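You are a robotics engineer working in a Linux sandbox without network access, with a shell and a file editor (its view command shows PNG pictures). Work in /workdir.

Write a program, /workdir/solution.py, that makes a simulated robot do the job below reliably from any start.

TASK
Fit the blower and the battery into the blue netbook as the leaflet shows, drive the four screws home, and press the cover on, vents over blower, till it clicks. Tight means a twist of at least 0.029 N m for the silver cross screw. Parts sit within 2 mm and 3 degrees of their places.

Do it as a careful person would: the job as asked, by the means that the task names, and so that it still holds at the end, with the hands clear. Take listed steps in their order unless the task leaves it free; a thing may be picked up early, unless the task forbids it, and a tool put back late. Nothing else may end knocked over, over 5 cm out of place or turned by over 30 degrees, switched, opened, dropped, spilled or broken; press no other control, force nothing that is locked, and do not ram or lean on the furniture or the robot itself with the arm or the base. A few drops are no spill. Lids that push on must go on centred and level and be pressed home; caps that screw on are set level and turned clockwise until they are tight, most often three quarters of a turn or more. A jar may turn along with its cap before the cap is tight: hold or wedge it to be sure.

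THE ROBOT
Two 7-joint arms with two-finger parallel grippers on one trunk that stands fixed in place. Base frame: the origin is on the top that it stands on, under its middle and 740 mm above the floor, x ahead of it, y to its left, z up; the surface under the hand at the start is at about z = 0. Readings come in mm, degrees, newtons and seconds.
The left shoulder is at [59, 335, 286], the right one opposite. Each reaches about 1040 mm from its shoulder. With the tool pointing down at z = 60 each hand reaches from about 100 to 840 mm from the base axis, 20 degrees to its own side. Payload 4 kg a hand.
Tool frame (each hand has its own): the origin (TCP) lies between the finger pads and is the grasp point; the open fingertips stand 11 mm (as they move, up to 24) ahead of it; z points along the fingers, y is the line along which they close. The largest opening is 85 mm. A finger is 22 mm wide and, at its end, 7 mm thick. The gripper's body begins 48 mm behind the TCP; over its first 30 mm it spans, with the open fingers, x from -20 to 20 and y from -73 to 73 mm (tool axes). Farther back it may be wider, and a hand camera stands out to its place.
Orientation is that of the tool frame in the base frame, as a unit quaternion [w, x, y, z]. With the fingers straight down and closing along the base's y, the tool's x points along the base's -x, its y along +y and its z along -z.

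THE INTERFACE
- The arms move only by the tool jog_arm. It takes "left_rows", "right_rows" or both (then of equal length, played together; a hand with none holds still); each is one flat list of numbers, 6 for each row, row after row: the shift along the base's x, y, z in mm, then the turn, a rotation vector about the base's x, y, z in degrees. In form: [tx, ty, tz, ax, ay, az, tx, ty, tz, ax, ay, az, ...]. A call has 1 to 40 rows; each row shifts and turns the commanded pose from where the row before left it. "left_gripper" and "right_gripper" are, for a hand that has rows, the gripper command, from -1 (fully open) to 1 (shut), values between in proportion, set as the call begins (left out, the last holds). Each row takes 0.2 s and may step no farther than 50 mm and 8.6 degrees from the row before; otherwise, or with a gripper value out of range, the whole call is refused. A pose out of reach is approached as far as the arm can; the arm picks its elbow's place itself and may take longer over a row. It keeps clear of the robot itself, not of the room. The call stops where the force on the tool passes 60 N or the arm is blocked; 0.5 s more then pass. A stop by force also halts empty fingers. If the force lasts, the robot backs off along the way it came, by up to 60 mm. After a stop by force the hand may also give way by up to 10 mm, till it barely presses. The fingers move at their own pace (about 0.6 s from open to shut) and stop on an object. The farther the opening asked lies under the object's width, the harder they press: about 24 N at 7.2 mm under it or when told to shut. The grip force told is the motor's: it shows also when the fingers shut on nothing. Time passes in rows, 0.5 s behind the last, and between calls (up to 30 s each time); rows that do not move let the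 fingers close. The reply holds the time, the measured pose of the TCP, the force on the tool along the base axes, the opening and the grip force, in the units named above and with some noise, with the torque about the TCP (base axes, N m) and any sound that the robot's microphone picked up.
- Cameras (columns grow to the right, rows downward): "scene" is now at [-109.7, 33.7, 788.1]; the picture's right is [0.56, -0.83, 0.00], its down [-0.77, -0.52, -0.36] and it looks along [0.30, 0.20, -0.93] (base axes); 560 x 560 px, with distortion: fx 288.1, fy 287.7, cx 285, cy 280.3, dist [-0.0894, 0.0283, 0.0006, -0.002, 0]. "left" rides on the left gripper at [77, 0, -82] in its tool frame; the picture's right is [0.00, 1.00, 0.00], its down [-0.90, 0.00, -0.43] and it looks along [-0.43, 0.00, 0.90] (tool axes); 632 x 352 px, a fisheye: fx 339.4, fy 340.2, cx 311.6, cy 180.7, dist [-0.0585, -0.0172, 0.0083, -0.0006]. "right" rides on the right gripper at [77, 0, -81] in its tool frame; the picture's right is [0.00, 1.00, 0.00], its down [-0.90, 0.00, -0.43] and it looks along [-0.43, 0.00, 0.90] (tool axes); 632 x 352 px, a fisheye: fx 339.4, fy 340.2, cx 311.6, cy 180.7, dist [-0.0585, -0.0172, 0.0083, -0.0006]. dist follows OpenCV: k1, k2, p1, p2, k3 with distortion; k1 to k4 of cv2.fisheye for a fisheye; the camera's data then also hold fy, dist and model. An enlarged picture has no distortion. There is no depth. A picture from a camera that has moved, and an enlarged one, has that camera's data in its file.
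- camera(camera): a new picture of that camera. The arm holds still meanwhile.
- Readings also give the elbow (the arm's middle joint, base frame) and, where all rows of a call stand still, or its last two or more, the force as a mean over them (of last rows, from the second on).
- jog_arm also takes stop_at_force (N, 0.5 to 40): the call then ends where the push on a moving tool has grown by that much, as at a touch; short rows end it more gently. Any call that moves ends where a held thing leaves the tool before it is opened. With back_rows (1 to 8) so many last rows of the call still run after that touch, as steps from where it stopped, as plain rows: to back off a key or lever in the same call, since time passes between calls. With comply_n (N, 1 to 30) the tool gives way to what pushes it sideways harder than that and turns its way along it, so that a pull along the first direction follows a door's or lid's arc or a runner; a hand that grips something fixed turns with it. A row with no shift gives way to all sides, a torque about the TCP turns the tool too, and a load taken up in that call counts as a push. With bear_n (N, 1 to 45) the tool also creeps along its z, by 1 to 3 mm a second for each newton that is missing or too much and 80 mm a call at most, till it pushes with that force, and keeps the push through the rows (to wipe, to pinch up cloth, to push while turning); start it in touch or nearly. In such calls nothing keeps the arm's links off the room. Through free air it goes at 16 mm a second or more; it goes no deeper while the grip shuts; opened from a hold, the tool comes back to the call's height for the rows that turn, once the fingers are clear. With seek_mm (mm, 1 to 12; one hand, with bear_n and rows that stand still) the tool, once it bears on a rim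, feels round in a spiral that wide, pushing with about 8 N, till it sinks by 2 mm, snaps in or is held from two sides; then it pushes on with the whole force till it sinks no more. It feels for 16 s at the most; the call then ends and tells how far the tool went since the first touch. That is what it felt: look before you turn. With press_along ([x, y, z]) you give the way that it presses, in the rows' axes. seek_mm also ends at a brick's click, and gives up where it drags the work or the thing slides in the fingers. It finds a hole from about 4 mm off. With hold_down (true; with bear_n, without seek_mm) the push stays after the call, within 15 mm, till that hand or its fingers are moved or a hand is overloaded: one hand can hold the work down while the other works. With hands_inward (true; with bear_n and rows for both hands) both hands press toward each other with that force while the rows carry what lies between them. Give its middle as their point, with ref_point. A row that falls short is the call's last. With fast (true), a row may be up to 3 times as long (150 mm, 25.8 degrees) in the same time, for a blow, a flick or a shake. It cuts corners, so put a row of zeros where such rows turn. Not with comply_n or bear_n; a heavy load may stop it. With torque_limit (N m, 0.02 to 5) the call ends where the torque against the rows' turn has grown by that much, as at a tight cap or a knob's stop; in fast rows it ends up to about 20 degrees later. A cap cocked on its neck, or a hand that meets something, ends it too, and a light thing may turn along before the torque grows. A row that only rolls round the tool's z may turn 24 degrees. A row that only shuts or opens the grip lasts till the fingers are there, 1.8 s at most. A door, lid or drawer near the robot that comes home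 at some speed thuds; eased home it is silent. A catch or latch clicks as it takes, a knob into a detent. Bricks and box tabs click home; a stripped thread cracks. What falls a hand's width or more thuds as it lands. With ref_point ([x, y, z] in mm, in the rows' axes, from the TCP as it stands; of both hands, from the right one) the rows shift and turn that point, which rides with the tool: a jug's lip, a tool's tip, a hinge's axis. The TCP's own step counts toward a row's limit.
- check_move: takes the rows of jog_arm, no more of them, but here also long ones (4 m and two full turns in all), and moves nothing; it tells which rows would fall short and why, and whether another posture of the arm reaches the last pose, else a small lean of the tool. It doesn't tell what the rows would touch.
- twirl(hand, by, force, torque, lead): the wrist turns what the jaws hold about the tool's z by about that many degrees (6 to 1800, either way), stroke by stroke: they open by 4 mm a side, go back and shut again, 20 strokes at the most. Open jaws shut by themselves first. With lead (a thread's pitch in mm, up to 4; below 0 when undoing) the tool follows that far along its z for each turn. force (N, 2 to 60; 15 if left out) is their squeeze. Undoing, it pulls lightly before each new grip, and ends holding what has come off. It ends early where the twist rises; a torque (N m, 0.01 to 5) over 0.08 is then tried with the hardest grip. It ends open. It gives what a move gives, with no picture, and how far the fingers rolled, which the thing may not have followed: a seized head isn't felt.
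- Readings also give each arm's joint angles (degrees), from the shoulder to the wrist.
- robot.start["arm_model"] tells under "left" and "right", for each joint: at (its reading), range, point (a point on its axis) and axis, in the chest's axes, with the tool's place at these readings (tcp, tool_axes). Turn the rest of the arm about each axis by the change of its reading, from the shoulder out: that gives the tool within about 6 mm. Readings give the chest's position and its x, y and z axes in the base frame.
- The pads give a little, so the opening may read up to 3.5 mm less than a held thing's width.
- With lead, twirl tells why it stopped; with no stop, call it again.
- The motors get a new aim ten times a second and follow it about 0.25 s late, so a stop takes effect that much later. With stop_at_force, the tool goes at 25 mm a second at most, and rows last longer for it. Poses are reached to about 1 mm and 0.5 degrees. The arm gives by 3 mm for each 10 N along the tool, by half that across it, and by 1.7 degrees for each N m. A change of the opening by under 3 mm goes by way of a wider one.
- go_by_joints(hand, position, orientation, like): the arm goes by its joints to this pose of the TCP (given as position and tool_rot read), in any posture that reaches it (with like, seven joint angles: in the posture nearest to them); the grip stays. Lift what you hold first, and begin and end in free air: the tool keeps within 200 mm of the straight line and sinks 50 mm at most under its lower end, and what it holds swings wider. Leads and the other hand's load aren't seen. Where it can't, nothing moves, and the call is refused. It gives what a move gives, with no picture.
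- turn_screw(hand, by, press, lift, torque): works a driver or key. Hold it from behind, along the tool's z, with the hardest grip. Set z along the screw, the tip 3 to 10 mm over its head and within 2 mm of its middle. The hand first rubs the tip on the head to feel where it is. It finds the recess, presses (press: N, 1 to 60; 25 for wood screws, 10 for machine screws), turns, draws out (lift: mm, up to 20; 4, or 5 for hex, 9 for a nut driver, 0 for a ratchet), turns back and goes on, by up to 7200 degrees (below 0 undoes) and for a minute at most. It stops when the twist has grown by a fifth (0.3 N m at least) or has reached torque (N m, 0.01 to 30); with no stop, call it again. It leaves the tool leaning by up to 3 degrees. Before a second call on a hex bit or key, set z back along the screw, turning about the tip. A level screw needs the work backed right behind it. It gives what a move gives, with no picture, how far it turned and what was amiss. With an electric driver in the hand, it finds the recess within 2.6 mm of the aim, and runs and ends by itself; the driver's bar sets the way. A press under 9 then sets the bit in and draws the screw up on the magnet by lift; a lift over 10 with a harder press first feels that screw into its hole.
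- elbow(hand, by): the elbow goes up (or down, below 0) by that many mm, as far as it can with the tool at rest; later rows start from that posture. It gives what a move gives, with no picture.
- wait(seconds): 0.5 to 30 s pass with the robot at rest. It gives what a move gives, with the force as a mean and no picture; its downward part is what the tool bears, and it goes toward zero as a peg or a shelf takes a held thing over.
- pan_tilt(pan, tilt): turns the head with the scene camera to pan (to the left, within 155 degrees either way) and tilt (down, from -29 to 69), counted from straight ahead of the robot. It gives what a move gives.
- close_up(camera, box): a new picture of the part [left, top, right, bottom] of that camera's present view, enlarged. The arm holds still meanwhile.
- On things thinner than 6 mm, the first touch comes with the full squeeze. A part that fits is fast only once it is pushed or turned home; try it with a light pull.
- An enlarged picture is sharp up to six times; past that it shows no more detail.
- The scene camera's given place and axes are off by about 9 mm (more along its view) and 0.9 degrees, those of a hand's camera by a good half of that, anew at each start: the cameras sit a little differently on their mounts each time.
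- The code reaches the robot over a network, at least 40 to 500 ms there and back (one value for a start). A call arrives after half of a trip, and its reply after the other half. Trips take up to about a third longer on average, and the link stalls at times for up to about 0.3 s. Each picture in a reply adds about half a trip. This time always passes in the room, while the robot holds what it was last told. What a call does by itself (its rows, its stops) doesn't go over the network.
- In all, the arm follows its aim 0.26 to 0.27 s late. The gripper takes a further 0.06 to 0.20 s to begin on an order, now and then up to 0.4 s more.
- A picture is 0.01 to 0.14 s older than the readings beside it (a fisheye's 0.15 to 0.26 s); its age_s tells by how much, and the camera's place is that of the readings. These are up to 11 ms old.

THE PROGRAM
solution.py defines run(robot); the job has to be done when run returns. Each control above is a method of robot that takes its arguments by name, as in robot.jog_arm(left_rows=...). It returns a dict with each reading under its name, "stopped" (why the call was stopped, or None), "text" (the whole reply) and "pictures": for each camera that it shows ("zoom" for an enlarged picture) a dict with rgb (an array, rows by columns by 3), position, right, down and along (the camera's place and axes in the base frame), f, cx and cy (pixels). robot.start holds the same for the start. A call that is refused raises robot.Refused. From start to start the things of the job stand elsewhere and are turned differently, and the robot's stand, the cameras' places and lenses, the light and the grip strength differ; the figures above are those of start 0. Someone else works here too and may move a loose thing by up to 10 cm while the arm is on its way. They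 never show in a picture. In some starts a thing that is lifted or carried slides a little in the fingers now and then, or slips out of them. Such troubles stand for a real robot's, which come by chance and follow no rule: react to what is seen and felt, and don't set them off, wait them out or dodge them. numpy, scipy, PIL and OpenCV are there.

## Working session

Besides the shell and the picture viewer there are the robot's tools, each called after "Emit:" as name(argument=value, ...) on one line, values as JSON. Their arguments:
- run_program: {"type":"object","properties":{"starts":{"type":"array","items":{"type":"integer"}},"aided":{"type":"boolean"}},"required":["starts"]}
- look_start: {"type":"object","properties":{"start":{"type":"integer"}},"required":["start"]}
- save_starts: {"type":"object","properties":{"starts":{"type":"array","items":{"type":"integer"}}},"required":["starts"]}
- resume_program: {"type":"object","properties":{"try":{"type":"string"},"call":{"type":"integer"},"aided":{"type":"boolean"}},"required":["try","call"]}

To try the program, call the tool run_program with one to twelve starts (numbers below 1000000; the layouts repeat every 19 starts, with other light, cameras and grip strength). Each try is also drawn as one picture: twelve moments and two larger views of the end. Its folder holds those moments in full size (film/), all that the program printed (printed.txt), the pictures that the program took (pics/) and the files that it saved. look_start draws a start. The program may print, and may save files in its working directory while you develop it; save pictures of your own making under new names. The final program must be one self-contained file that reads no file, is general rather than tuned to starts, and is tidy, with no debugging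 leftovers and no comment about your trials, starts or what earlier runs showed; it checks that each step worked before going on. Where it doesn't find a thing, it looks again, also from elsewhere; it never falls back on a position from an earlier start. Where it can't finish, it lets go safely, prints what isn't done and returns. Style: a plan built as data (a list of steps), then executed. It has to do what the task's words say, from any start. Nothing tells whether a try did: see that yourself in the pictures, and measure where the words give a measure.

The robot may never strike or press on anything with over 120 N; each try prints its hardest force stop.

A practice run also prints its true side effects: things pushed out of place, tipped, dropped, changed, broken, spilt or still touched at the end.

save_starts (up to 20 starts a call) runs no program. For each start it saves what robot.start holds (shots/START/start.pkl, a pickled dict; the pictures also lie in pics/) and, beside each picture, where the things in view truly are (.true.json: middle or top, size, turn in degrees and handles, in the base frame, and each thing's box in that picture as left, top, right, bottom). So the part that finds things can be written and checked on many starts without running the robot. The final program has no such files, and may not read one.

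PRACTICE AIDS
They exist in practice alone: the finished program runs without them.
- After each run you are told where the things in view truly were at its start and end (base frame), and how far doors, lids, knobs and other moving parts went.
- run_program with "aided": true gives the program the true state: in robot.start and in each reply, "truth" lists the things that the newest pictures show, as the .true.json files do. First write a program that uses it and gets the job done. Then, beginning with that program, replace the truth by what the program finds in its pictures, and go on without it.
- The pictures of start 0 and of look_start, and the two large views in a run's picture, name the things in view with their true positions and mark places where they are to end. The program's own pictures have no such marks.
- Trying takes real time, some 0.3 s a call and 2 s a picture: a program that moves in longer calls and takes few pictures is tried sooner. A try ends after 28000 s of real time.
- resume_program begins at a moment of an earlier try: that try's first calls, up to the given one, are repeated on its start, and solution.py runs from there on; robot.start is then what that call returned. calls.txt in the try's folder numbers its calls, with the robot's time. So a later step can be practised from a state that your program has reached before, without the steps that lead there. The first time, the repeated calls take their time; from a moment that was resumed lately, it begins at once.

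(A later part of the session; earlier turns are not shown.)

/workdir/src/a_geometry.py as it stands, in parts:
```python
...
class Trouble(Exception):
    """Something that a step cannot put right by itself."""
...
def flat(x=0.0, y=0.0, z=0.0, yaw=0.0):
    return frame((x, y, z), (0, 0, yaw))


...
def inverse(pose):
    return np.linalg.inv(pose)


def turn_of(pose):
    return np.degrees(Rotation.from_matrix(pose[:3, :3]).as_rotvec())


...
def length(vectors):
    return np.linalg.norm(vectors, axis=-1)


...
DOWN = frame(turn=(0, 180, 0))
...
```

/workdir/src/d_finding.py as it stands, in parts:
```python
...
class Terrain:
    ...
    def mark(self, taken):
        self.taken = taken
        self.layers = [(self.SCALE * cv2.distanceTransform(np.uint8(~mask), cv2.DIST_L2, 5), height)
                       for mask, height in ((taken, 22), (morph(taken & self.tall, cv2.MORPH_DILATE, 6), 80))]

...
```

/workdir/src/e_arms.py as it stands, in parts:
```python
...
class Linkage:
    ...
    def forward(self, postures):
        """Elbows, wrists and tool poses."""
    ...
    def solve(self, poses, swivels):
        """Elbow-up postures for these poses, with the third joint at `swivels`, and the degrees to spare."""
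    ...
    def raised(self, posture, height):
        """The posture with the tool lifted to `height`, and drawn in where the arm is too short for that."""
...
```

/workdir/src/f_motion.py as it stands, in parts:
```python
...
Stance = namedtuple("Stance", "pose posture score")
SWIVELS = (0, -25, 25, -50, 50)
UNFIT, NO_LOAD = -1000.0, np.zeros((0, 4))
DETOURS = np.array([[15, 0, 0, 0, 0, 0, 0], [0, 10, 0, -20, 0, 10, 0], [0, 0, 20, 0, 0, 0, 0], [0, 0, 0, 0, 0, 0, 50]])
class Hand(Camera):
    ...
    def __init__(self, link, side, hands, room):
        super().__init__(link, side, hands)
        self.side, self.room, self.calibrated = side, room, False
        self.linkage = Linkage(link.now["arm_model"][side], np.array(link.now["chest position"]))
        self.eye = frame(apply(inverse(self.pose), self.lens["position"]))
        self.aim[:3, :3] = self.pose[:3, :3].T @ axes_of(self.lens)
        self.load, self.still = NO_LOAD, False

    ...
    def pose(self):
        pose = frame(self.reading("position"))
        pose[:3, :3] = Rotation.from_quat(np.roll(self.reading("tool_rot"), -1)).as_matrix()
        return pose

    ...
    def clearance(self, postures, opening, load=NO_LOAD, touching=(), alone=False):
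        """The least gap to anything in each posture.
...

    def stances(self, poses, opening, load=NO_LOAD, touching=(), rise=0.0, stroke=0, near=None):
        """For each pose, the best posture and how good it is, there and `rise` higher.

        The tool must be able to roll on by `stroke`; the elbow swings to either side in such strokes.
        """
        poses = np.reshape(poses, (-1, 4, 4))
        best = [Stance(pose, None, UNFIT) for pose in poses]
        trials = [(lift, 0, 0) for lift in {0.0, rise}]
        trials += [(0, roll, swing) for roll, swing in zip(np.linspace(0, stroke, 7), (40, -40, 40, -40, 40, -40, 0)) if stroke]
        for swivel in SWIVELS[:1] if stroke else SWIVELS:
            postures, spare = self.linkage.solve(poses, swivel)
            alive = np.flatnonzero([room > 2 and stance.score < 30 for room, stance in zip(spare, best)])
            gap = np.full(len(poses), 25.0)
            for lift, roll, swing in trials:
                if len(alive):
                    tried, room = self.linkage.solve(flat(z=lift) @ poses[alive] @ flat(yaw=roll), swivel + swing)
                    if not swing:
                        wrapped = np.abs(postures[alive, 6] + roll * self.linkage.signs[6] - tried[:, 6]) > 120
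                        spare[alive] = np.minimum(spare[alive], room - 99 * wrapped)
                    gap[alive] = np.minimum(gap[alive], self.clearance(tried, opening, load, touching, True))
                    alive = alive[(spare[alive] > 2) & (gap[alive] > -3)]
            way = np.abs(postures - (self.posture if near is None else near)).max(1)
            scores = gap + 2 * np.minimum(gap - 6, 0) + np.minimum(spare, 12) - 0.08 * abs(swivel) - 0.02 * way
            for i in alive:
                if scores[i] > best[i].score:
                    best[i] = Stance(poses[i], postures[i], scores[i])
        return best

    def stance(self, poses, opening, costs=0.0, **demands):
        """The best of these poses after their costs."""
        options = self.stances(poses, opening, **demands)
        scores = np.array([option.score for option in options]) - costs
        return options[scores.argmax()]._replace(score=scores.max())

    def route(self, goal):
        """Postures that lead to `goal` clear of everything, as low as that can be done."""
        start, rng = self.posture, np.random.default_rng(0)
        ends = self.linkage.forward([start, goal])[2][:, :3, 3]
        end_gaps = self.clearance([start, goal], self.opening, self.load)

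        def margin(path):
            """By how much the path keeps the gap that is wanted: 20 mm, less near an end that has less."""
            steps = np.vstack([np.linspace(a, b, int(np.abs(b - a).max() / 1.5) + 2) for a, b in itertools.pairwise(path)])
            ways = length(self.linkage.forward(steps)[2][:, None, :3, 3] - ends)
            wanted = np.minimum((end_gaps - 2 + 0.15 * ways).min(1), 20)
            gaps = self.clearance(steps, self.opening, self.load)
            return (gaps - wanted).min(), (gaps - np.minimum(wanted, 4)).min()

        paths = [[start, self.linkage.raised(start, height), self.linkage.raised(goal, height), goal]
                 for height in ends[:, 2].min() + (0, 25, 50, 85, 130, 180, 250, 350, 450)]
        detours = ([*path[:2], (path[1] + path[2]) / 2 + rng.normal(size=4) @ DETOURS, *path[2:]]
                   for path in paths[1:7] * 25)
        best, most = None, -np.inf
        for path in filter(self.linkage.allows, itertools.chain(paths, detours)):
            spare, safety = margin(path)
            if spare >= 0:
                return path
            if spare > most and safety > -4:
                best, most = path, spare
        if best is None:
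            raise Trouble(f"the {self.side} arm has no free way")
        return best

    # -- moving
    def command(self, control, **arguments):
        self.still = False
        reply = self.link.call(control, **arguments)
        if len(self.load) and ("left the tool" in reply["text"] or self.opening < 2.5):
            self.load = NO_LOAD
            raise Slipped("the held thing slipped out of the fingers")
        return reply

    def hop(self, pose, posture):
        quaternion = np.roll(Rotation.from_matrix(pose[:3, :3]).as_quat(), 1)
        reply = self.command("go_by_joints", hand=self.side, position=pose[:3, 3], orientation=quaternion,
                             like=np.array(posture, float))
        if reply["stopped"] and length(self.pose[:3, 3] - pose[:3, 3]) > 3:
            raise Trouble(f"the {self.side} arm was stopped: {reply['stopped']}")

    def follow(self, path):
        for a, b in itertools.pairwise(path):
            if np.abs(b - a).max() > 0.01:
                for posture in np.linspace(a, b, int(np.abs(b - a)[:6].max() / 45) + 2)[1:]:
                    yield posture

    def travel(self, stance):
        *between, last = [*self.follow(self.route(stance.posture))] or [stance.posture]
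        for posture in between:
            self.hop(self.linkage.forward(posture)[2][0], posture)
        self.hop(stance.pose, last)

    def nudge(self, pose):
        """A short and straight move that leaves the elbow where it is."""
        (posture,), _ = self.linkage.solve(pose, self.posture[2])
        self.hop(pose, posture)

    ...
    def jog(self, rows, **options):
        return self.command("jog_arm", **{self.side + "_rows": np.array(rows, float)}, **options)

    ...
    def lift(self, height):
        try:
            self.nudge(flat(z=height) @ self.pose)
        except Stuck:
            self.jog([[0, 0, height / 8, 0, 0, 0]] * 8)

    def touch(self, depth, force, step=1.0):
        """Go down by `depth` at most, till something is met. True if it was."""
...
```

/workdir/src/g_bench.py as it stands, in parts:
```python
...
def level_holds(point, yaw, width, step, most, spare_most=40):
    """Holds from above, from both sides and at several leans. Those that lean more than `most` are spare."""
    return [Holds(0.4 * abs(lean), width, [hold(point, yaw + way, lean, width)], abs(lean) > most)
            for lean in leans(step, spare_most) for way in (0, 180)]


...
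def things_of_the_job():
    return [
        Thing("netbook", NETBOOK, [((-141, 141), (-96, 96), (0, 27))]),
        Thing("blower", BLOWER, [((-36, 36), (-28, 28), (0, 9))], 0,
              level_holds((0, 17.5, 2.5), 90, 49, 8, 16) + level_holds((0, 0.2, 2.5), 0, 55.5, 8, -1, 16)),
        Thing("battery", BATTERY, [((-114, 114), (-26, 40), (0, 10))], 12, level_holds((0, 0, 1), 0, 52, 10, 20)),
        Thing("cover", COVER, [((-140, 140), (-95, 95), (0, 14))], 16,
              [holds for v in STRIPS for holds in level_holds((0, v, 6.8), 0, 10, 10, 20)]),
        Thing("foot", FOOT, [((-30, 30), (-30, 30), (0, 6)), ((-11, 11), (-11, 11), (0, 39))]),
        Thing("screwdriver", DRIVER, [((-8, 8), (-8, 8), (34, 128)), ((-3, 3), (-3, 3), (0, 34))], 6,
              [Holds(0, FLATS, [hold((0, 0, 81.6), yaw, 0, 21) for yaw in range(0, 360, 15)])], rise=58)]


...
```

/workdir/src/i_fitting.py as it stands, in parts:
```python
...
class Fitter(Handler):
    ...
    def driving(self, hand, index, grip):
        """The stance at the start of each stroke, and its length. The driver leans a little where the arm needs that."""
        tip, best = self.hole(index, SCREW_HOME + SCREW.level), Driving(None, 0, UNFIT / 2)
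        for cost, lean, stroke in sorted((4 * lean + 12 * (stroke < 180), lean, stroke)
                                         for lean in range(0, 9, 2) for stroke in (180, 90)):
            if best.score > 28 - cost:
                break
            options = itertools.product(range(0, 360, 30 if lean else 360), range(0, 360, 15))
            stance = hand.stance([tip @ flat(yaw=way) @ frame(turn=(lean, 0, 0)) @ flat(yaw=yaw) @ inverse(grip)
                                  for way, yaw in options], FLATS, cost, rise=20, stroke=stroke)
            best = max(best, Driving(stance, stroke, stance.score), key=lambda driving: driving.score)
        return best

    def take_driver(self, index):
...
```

View /tmp/a.png

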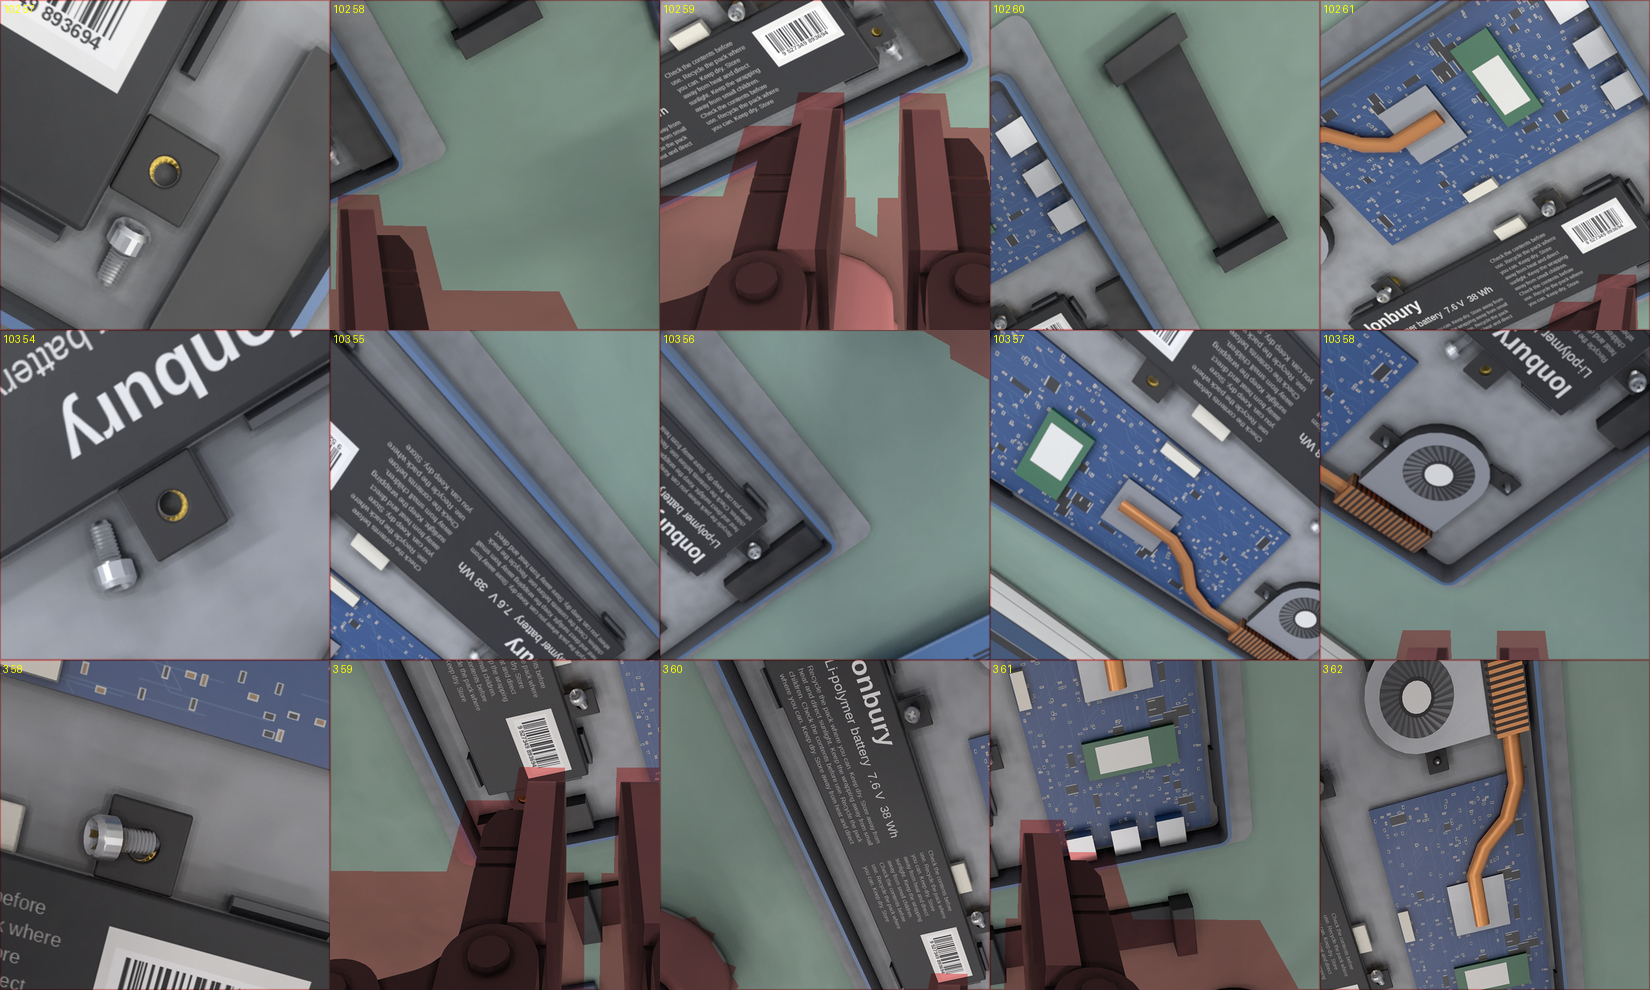

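```bash
cd /workdir && cp -r src /tmp/src_038 && python3 - <<'E'
import re
def sub(path,a,b):
    s=open(path).read(); assert s.count(a)==1,(path,a,s.count(a)); open(path,'w').write(s.replace(a,b))
M='src/f_motion.py'
sub(M,'''    def stances(self, poses, opening, load=NO_LOAD, touching=(), rise=0.0, stroke=0, near=None):
        """For each pose, the best posture and how good it is, there and `rise` higher.

        The tool must be able to roll on by `stroke`; the elbow swings to either side in such strokes.
        """
        poses = np.reshape(poses, (-1, 4, 4))
        best = [Stance(pose, None, UNFIT) for pose in poses]
        trials = [(lift, 0, 0) for lift in {0.0, rise}]
        trials += [(0, roll, swing) for roll, swing in zip(np.linspace(0, stroke, 7), (40, -40, 40, -40, 40, -40, 0)) if stroke]
        for swivel in SWIVELS[:1] if stroke else SWIVELS:
            postures, spare = self.linkage.solve(poses, swivel)
            alive = np.flatnonzero([room > 2 and stance.score < 30 for room, stance in zip(spare, best)])
            gap = np.full(len(poses), 25.0)
            for lift, roll, swing in trials:
                if len(alive):
                    tried, room = self.linkage.solve(flat(z=lift) @ poses[alive] @ flat(yaw=roll), swivel + swing)
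                    if not swing:
                        wrapped = np.abs(postures[alive, 6] + roll * self.linkage.signs[6] - tried[:, 6]) > 120
                        spare[alive] = np.minimum(spare[alive], room - 99 * wrapped)
                    gap[alive] = np.minimum(gap[alive], self.clearance(tried, opening, load, touching, True))
                    alive = alive[(spare[alive] > 2) & (gap[alive] > -3)]
''','''    def stances(self, poses, opening, load=NO_LOAD, touching=(), rise=0.0, stroke=0, spindle=DOWN, near=None):
        """For each pose, the best posture and how good it is, there and `rise` higher.

        The tool must be able to turn clockwise by `stroke` about `spindle`, which is a pose in its own axes.
        The elbow swings to either side in such strokes.
        """
        poses = np.reshape(poses, (-1, 4, 4))
        best = [Stance(pose, None, UNFIT) for pose in poses]
        trials = [(lift, 0, 0) for lift in {0.0, rise}]
        trials += [(0, roll, swing) for roll in np.linspace(0, stroke, 5) for swing in (0, 40, -40) if stroke]
        for swivel in SWIVELS[:1] if stroke else SWIVELS:
            postures, spare = self.linkage.solve(poses, swivel)
            alive = np.flatnonzero([room > 2 and stance.score < 30 for room, stance in zip(spare, best)])
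            gap = np.full(len(poses), 25.0)
            for lift, roll, swing in trials:
                if len(alive):
                    turned = flat(z=lift) @ poses[alive] @ spindle @ flat(yaw=-roll) @ inverse(spindle)
                    tried, room = self.linkage.solve(turned, swivel + swing)
                    if not swing:
                        wrapped = np.abs(postures[alive, 6] + roll * self.linkage.signs[6] - tried[:, 6]) > 120
                        spare[alive] = np.minimum(spare[alive], room - 4 * bool(stroke) - 99 * wrapped)
                    gap[alive] = np.minimum(gap[alive], self.clearance(tried, opening, load, touching, True))
                    alive = alive[(spare[alive] > 2) & (gap[alive] > -3)]
''')
sub(M,'''        paths = [[start, self.linkage.raised(start, height), self.linkage.raised(goal, height), goal]
                 for height in ends[:, 2].min() + (0, 25, 50, 85, 130, 180, 250, 350, 450)]
        detours = ([*path[:2], (path[1] + path[2]) / 2 + rng.normal(size=4) @ DETOURS, *path[2:]]
                   for path in paths[1:7] * 25)
        best, most = None, -np.inf
        for path in filter(self.linkage.allows, itertools.chain(paths, detours)):
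''','''        def paths():
            """Ways over the top at rising heights, with detours once the straight ones are 100 mm higher."""
            heights = (0, 25, 50, 85, 130, 180, 250, 350, 450)
            tops = {height: [self.linkage.raised(end, ends[:, 2].min() + height) for end in (start, goal)] for height in heights}
            tries = [(height + 100 * (count > 0) + 6 * count, height, count) for height in heights for count in range(25)]
            for _, height, count in sorted(tries):
                up, down = tops[height]
                yield [start, up, *[(up + down) / 2 + rng.normal(size=4) @ DETOURS] * (count > 0), down, goal]

        best, most = None, -np.inf
        for path in filter(self.linkage.allows, paths()):
''')
sub(M,'''        if best is None:
            raise Trouble(f"the {self.side} arm has no free way")
        return best
''','''        return best
''')
sub(M,'''"""Postures that lead to `goal` clear of everything, as low as that can be done."""
        start, rng = self.posture, np.random.default_rng(0)''','''"""Postures that lead from `start` to `goal` clear of everything, as low as that can be done, or None."""
        rng = np.random.default_rng(0)''')
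sub(M,"def route(self, goal):","def route(self, start, goal):")
sub(M,'''    def hop(self, pose, posture):
        quaternion = np.roll(Rotation.from_matrix(pose[:3, :3]).as_quat(), 1)
        reply = self.command("go_by_joints", hand=self.side, position=pose[:3, 3], orientation=quaternion,
                             like=np.array(posture, float))
        if reply["stopped"] and length(self.pose[:3, 3] - pose[:3, 3]) > 3:
            raise Trouble(f"the {self.side} arm was stopped: {reply['stopped']}")
''','''    def hop(self, pose, posture, halvings=4):
        """Go by the joints. If the robot sees no way, go in two halves, or a short way along a straight line."""
        quaternion = np.roll(Rotation.from_matrix(pose[:3, :3]).as_quat(), 1)
        try:
            reply = self.command("go_by_joints", hand=self.side, position=pose[:3, 3], orientation=quaternion,
                                 like=np.array(posture, float))
        except Stuck:
            if np.abs(posture - self.posture).max() < 15 or not halvings:
                return self.glide(pose)
            half = (posture + self.posture) / 2
            self.hop(self.linkage.forward(half)[2][0], half, halvings - 1)
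            return self.hop(pose, posture, halvings - 1)
        if reply["stopped"] and length(self.pose[:3, 3] - pose[:3, 3]) > 3:
            raise Trouble(f"the {self.side} arm was stopped: {reply['stopped']}")

    def glide(self, pose):
        way = np.r_[(pose - self.pose)[:3, 3], turn_of(pose @ inverse(self.pose))]
        count = min(40, int(max(length(way[:3]) / 8, length(way[3:]) / 4)) + 1)
        self.jog([way / count] * count)
        if length(self.pose[:3, 3] - pose[:3, 3]) > 6:
            raise Trouble(f"the {self.side} arm can't get to {np.round(pose[:3, 3])}")
''')
sub(M,'''        *between, last = [*self.follow(self.route(stance.posture))] or [stance.posture]
''','''        """Go to the stance. If there is no way from here, go back the way the arm came, and on from there."""
        ways = (([*self.trail[::-1][:back], self.route(start, stance.posture)]) for back, start in enumerate([self.posture]))
        for back in range(len(self.trail) + 1):
            retreat = [self.posture, *self.trail[::-1][:back]]
            path = self.route(retreat[-1], stance.posture)
            if path:
                break
        else:
            raise Trouble(f"the {self.side} arm has no free way")
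        self.trail = (self.trail[:len(self.trail) - back] + path)[-10:]
        *between, last = [*self.follow(retreat + path)] or [stance.posture]
''')
sub(M,'''        ways = (([*self.trail[::-1][:back], self.route(start, stance.posture)]) for back, start in enumerate([self.posture]))
''','')
sub(M,"self.load, self.still = NO_LOAD, False","self.load, self.still, self.trail = NO_LOAD, False, []")
sub(M,'''        try:
            self.nudge(flat(z=height) @ self.pose)
        except Stuck:
            self.jog([[0, 0, height / 8, 0, 0, 0]] * 8)
''','''        self.nudge(flat(z=height) @ self.pose)
''')
sub('src/d_finding.py',"self.SCALE * cv2.distanceTransform(np.uint8(~mask), cv2.DIST_L2, 5), height","self.SCALE * cv2.distanceTransform(np.uint8(~mask), cv2.DIST_L2, 5).clip(0, 999), height")
sub('src/g_bench.py',"level_holds((0, 17.5, 2.5), 90","level_holds((0, 19, 2.5), 90")
sub('src/i_fitting.py',"FLATS, cost, rise=20, stroke=stroke)","FLATS, cost, rise=20, stroke=stroke, spindle=grip)")
E
cat src/a_geometry.py | sed -n 1,80p; grep STEP runs/038_start105/trace.txt
```

```text
import contextlib
import itertools
from collections import namedtuple

import cv2
import numpy as np
from scipy.optimize import least_squares
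from scipy.spatial.transform import Rotation


class Trouble(Exception):
    """Something that a step cannot put right by itself."""


# ---------------------------------------------------------------- frames

def frame(shift=(0, 0, 0), turn=(0, 0, 0)):
    """A 4 x 4 pose from a shift and a rotation vector."""
    pose = np.eye(4)
    pose[:3, :3] = cv2.Rodrigues(np.radians(np.array(turn, float)))[0]
    pose[:3, 3] = shift
    return pose


def flat(x=0.0, y=0.0, z=0.0, yaw=0.0):
    return frame((x, y, z), (0, 0, yaw))


def apply(pose, points):
    return np.asarray(points, float) @ pose[:3, :3].T + pose[:3, 3]


def inverse(pose):
    return np.linalg.inv(pose)


def turn_of(pose):
    return np.degrees(Rotation.from_matrix(pose[:3, :3]).as_rotvec())


def yaw_of(pose):
    return np.degrees(np.arctan2(pose[1, 0], pose[0, 0]))


def tilt_of(pose):
    return np.degrees(np.arccos(np.clip(pose[2, 2], -1, 1)))


def apart(a, b):
    """The level distance between two poses."""
    return np.hypot(*(a - b)[:2, 3])


def length(vectors):
    return np.linalg.norm(vectors, axis=-1)


def unit(vectors):
    return vectors / np.maximum(length(vectors), 1e-9)[..., None]


def corners(*spans):
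    return np.array(list(itertools.product(*spans)), float)


DOWN = frame(turn=(0, 180, 0))


class Box(namedtuple("Box", "pose half")):
    def corners(self):
        return apply(self.pose, corners(*[(-half, half) for half in self.half]))

    def distance(self, points):
        excess = np.abs(apply(inverse(self.pose), points)) - self.half
        return length(np.maximum(excess, 0)) + np.minimum(excess.max(-1), 0)


def box(pose, *spans):
    spans = np.array(spans, float)
    return Box(pose @ frame(spans.mean(1)), (spans[:, 1] - spans[:, 0]) / 2)
[0 p0 t0] STEP 0 look at the table
[59 p26 t77] STEP 1 fit the blower
[86 p30 t143] STEP 2 fit the battery
[112 p34 t195] STEP 3 stand a screw in hole 1
[140 p39 t234] STEP 4 stand a screw in hole 2
[179 p50 t278] STEP 5 stand a screw in hole 3
[218 p56 t338] STEP 6 stand a screw in hole 4
[256 p65 t389] STEP 7 drive the screw in hole 1 home
[385 p84 t633] STEP 8 drive the screw in hole 2 home
[492 p101 t845] STEP 9 drive the screw in hole 3 home
[598 p118 t1058] STEP 10 drive the screw in hole 4 home
[706 p135 t1274] STEP 11 put the screwdriver back
[731 p137 t1311] STEP 12 press the cover on
[777 p147 t1396] STEP 13 take the hands away
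```

```bash
cd /workdir && ls && wc -l src/*.py dev/*.py && cat build.sh && cat src/a_geometry.py src/b_models.py
```

```text
__pycache__
build.sh
dev
mont.py
pics
runs
shots
solution.py
src
start0
tools_show.py
    80 src/a_geometry.py
   148 src/b_models.py
   247 src/c_vision.py
   155 src/d_finding.py
   117 src/e_arms.py
   342 src/f_motion.py
   291 src/g_bench.py
   223 src/h_handling.py
   260 src/i_fitting.py
    43 src/j_plan.py
     2 dev/am3.py
    49 dev/base.py
    22 dev/c1.py
     7 dev/c2.py
    13 dev/c3.py
    20 dev/c4.py
    10 dev/cl.py
     9 dev/d1.py
    19 dev/d2.py
     6 dev/d3.py
     9 dev/data.py
    23 dev/dsp.py
    19 dev/e1.py
    20 dev/e10.py
    25 dev/e11.py
    15 dev/e12.py
    12 dev/e13.py
    12 dev/e14.py
    24 dev/e15.py
    14 dev/e16.py
    26 dev/e17.py
    42 dev/e18.py
    25 dev/e2.py
    15 dev/e3.py
    48 dev/e4.py
    31 dev/e5.py
    19 dev/e6.py
    18 dev/e7.py
    20 dev/e8.py
    57 dev/e9.py
   129 dev/hooks.py
    85 dev/kin.py
     8 dev/lm.py
    10 dev/m1.py
    35 dev/m2.py
     9 dev/m3.py
    19 dev/mock.py
    27 dev/off.py
    13 dev/pm.py
     7 dev/pv.py
    22 dev/r.py
    30 dev/refine.py
    19 dev/s1.py
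    25 dev/s2.py
    15 dev/s3.py
    12 dev/slides.py
     5 dev/t1.py
    11 dev/t10.py
     6 dev/t2.py
    30 dev/t3.py
    10 dev/t4.py
     9 dev/t5.py
    10 dev/t6.py
     9 dev/t7.py
    13 dev/t8.py
    11 dev/t9.py
    44 dev/v.py
    50 dev/x1.py
    16 dev/x2.py
     9 dev/x3.py
  3235 total
#!/bin/sh
cd /workdir; cat src/[a-y]_*.py "$@" > solution.py; python3 -m py_compile solution.py
import contextlib
import itertools
from collections import namedtuple

import cv2
import numpy as np
from scipy.optimize import least_squares
from scipy.spatial.transform import Rotation


class Trouble(Exception):
    """Something that a step cannot put right by itself."""


# ---------------------------------------------------------------- frames

def frame(shift=(0, 0, 0), turn=(0, 0, 0)):
    """A 4 x 4 pose from a shift and a rotation vector."""
    pose = np.eye(4)
    pose[:3, :3] = cv2.Rodrigues(np.radians(np.array(turn, float)))[0]
    pose[:3, 3] = shift
    return pose


def flat(x=0.0, y=0.0, z=0.0, yaw=0.0):
    return frame((x, y, z), (0, 0, yaw))


def apply(pose, points):
    return np.asarray(points, float) @ pose[:3, :3].T + pose[:3, 3]


def inverse(pose):
    return np.linalg.inv(pose)


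def turn_of(pose):
    return np.degrees(Rotation.from_matrix(pose[:3, :3]).as_rotvec())


def yaw_of(pose):
    return np.degrees(np.arctan2(pose[1, 0], pose[0, 0]))


def tilt_of(pose):
    return np.degrees(np.arccos(np.clip(pose[2, 2], -1, 1)))


def apart(a, b):
    """The level distance between two poses."""
    return np.hypot(*(a - b)[:2, 3])


def length(vectors):
    return np.linalg.norm(vectors, axis=-1)


def unit(vectors):
    return vectors / np.maximum(length(vectors), 1e-9)[..., None]


def corners(*spans):
    return np.array(list(itertools.product(*spans)), float)


DOWN = frame(turn=(0, 180, 0))


class Box(namedtuple("Box", "pose half")):
    def corners(self):
        return apply(self.pose, corners(*[(-half, half) for half in self.half]))

    def distance(self, points):
        excess = np.abs(apply(inverse(self.pose), points)) - self.half
        return length(np.maximum(excess, 0)) + np.minimum(excess.max(-1), 0)


def box(pose, *spans):
    spans = np.array(spans, float)
    return Box(pose @ frame(spans.mean(1)), (spans[:, 1] - spans[:, 0]) / 2)

# ---------------------------------------------------------------- what the things look like

def disc(u, v, radius, start=0, end=360):
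    angles = np.radians(np.arange(start, end + 1e-6, 15))
    return np.stack([u + radius * np.cos(angles), v + radius * np.sin(angles)], 1)


def rect(u0, u1, v0, v1, radius=0):
    centres = ((u1 - radius, v1 - radius), (u0 + radius, v1 - radius),
               (u0 + radius, v0 + radius), (u1 - radius, v0 + radius))
    return np.vstack([disc(u, v, radius, 90 * i, 90 * i + 90) for i, (u, v) in enumerate(centres)])


def around(u, v, half):
    return rect(u - half, u + half, v - half, v + half)


# How a part stands out from what lies round it, as weights on red, green and blue.
LIGHTER, BLUER, GREENER = np.array([[.58, .58, .58], [-.75, -.2, .95], [-.5, 1, -.5]])
DARKER, WARMER, ANYHOW = -LIGHTER, -BLUER, np.zeros(3)
MAT, BLUE, BLACK = (95, 120, 100), (40, 75, 130), (45, 45, 47)
GREY, SILVER, WHITE = (125, 125, 130), (155, 155, 162), (205, 205, 205)
COPPER, BRASS, GREEN = (160, 95, 55), (170, 135, 50), (35, 145, 55)

# A part is an outline at the height `top`; a solid one reaches down to `bottom`.
Part = namedtuple("Part", "outline top colour contrast bottom", defaults=(None, None))


class Model:
    """A thing as painted parts (to find it) and as points on their edges (to measure it)."""

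    def __init__(self, parts, level, spacing, round_=False):
        self.parts, self.level, self.round = parts, level, round_
        outlines = np.vstack([part.outline for part in parts])
        self.radius = length(outlines).max()
        self.grain = self.radius / 400
        self.rasters = [self.raster(part.outline) for part in parts]
        rows = []
        for index, part in enumerate(parts):
            if part.contrast is None:
                continue
            ring = np.vstack([part.outline, part.outline[:1]])
            run = np.r_[0, np.cumsum(length(np.diff(ring, axis=0)))]
            count = max(6, int(run[-1] / spacing))
            stations = (np.arange(count) + 0.5) * run[-1] / count
            before, points, after = (np.stack([np.interp(stations + ds, run, ring[:, i]) for i in (0, 1)], 1)
                                     for ds in (-0.4, 0, 0.4))
            for point, (du, dv), straight in zip(points, unit(after - before), length(after - before) > 0.78):
                if straight:
                    bottom = part.top if part.bottom is None else part.bottom
                    rows.append([*point, part.top, dv, -du, 0, bottom, index, *part.contrast])
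        rows = np.array(rows)
        self.points, self.normals, self.bottoms = rows[:, :3], rows[:, 3:6], rows[:, 6]
        self.owners, self.contrasts = rows[:, 7].astype(int), rows[:, 8:]

    def raster(self, outline):
        image = np.zeros((803, 803), np.uint8)
        return cv2.fillPoly(image, [np.round(outline / self.grain + 401).astype(np.int32)], 1) > 0

    def edges(self, eye):
        """The edge points as seen from `eye` (in the thing's axes), and which of them show."""
        points = self.points.copy()
        facing = np.sum(self.normals * (eye - points), 1) > 0
        points[facing, 2] = self.bottoms[facing]
        rays = eye - points
        shown = np.full(len(points), eye[2] > points[:, 2].max())
        outside = points + 0.5 * self.normals
        for index, (part, raster) in enumerate(zip(self.parts, self.rasters)):
            if part.bottom is None:
                continue
            for height in np.linspace(part.bottom, part.top, 3):
                rise = np.maximum(height - points[:, 2], 0)
                crossing = outside + rays * (rise / np.maximum(rays[:, 2], 1))[:, None]
                column, row = np.clip(np.round(crossing[:, :2] / self.grain + 401), 0, 802).astype(int).T
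                shown &= ~(raster[row, column] & (self.owners < index) & (part.top > points[:, 2] + 0.05))
        return points, shown

    def painted(self, yaw, scale):
        """The thing from above, `scale` mm a pixel, and the pixels that belong to it or its edge."""
        half, fine = int(self.radius / scale) + 4, 3
        size = (2 * half + 1) * fine
        image, mask = np.full((size, size, 3), MAT, np.uint8), np.zeros((size, size), np.uint8)
        for part in self.parts:
            outline = part.outline @ flat(yaw=yaw)[:2, :2].T * fine / scale + (size - 1) / 2
            cv2.fillPoly(image, [np.round(outline).astype(np.int32)], part.colour)
            cv2.fillPoly(mask, [np.round(outline).astype(np.int32)], 1)
        image = cv2.resize(image, (2 * half + 1,) * 2, interpolation=cv2.INTER_AREA)
        return image, cv2.dilate(mask[1::fine, 1::fine], np.ones((5, 5), np.uint8))


HOLES = ((-107, -60), (-60, -17), (60, -17), (107, -60))
TABS = [(u, v + 50) for u, v in HOLES]

NETBOOK = Model([
    Part(rect(-139.9, 139.9, -94.9, 94.9, 6), 24, BLUE, BLUER, 4.5),
    Part(rect(-137.8, 137.8, -92.8, 92.8, 4), 23.6, BLACK, WARMER),
    Part(rect(-133, 133, -89, 89), 10, GREY),
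    Part(rect(-40, 133, 4, 88), 12.6, BLUE, BLUER),
    Part(rect(-110, -58, 75, 90), 20, COPPER),
    Part(rect(12, 44, 36, 68), 14.8, SILVER, LIGHTER),
    Part(rect(66, 88, 30, 74), 15, MAT),
    Part(rect(68.9, 85.1, 35.9, 62.1), 15.6, WHITE, LIGHTER),
    Part(rect(19.9, 40.1, 4.9, 11.1), 15.6, WHITE, LIGHTER),
    *[Part(rect(119.9, 135.1, v - 7.1, v + 7.1), 18.1, WHITE, LIGHTER) for v in (18, 42, 66)],
    *[Part(rect(u - 9, u + 9, -88, -29), 18, BLACK) for u in (-125, 125)],
    *[Part(disc(u, v, 4.2), 16.4, BRASS, WARMER) for u, v in HOLES],
], level=16, spacing=5)

BLOWER = Model([
    Part(rect(24, 35.7, -4.1, 6.1), 4.9, BLACK, DARKER, 4.3),
    Part(rect(-35.7, -16, -24.1, -13.9), 4.9, BLACK, DARKER, 4.3),
    Part(disc(30, 1, 2), 4.9, MAT),
    Part(disc(-30, -19, 2), 4.9, MAT),
    Part(np.vstack([disc(0, -3, 24.45, 180, 360), [[24.45, 27.8], [-24.45, 27.8]]]), 8.2, SILVER, ANYHOW, 0.9),
    Part(disc(0, -3, 17.45), 8.3, (70, 70, 72), DARKER),
    Part(disc(0, -3, 6.8), 9, WHITE, LIGHTER),
], level=8, spacing=2)

BATTERY = Model([
    *[Part(around(u, v, 7), 8, BLACK, DARKER, 7.2) for u, v in TABS],
    *[Part(disc(u, v, 2.25), 7.8, MAT, LIGHTER) for u, v in TABS],
    Part(rect(20.5, 39.5, 26, 34), 7, WHITE),
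    Part(rect(-99.8, 99.8, -25.85, 25.85), 9, BLACK, DARKER, -0.5),
    Part(rect(58, 94.4, -3.35, 18.7), 9.7, WHITE, LIGHTER),
], level=10, spacing=3)

STRIPS = (73.7, -66.1)
COVER = Model([
    Part(rect(-139.9, 139.9, -94.9, 94.9, 8), 5.4, BLUE, BLUER, 3),
    *[Part(rect(u - 1.35, u + 1.35, v - 6.45, v + 6.45), 6.5, BLACK, DARKER)
      for u in np.linspace(-110.8, -58.8, 11) for v in (24, 40, 56)],
    Part(rect(-22, 60, -33, -4), 6, (45, 70, 110)),
    *[Part(rect(-109.7, 109.7, v - 4.9, v + 4.9, 2), 12.6, BLACK, WARMER, 7) for v in STRIPS],
], level=6, spacing=5)

DRIVER = Model([
    Part(disc(0, 0, 8.5), 39.7, GREEN, GREENER),
    Part(disc(0, 0, 8.6), 52, GREEN, None, 40.5),
    Part(disc(0, 0, 8.6), 127, GREEN, None, 52),
], level=128, spacing=0.7, round_=True)

FOOT = Model([
    Part(disc(0, 0, 29.9), 5.2, BLACK, DARKER, 0.4),
    Part(disc(0, 0, 11), 39, BLACK, None, 5.2),
], level=4, spacing=3, round_=True)

SCREW = Model([Part(disc(0, 0, 3.05), 12, SILVER, ANYHOW)], level=12, spacing=0.5, round_=True)
```

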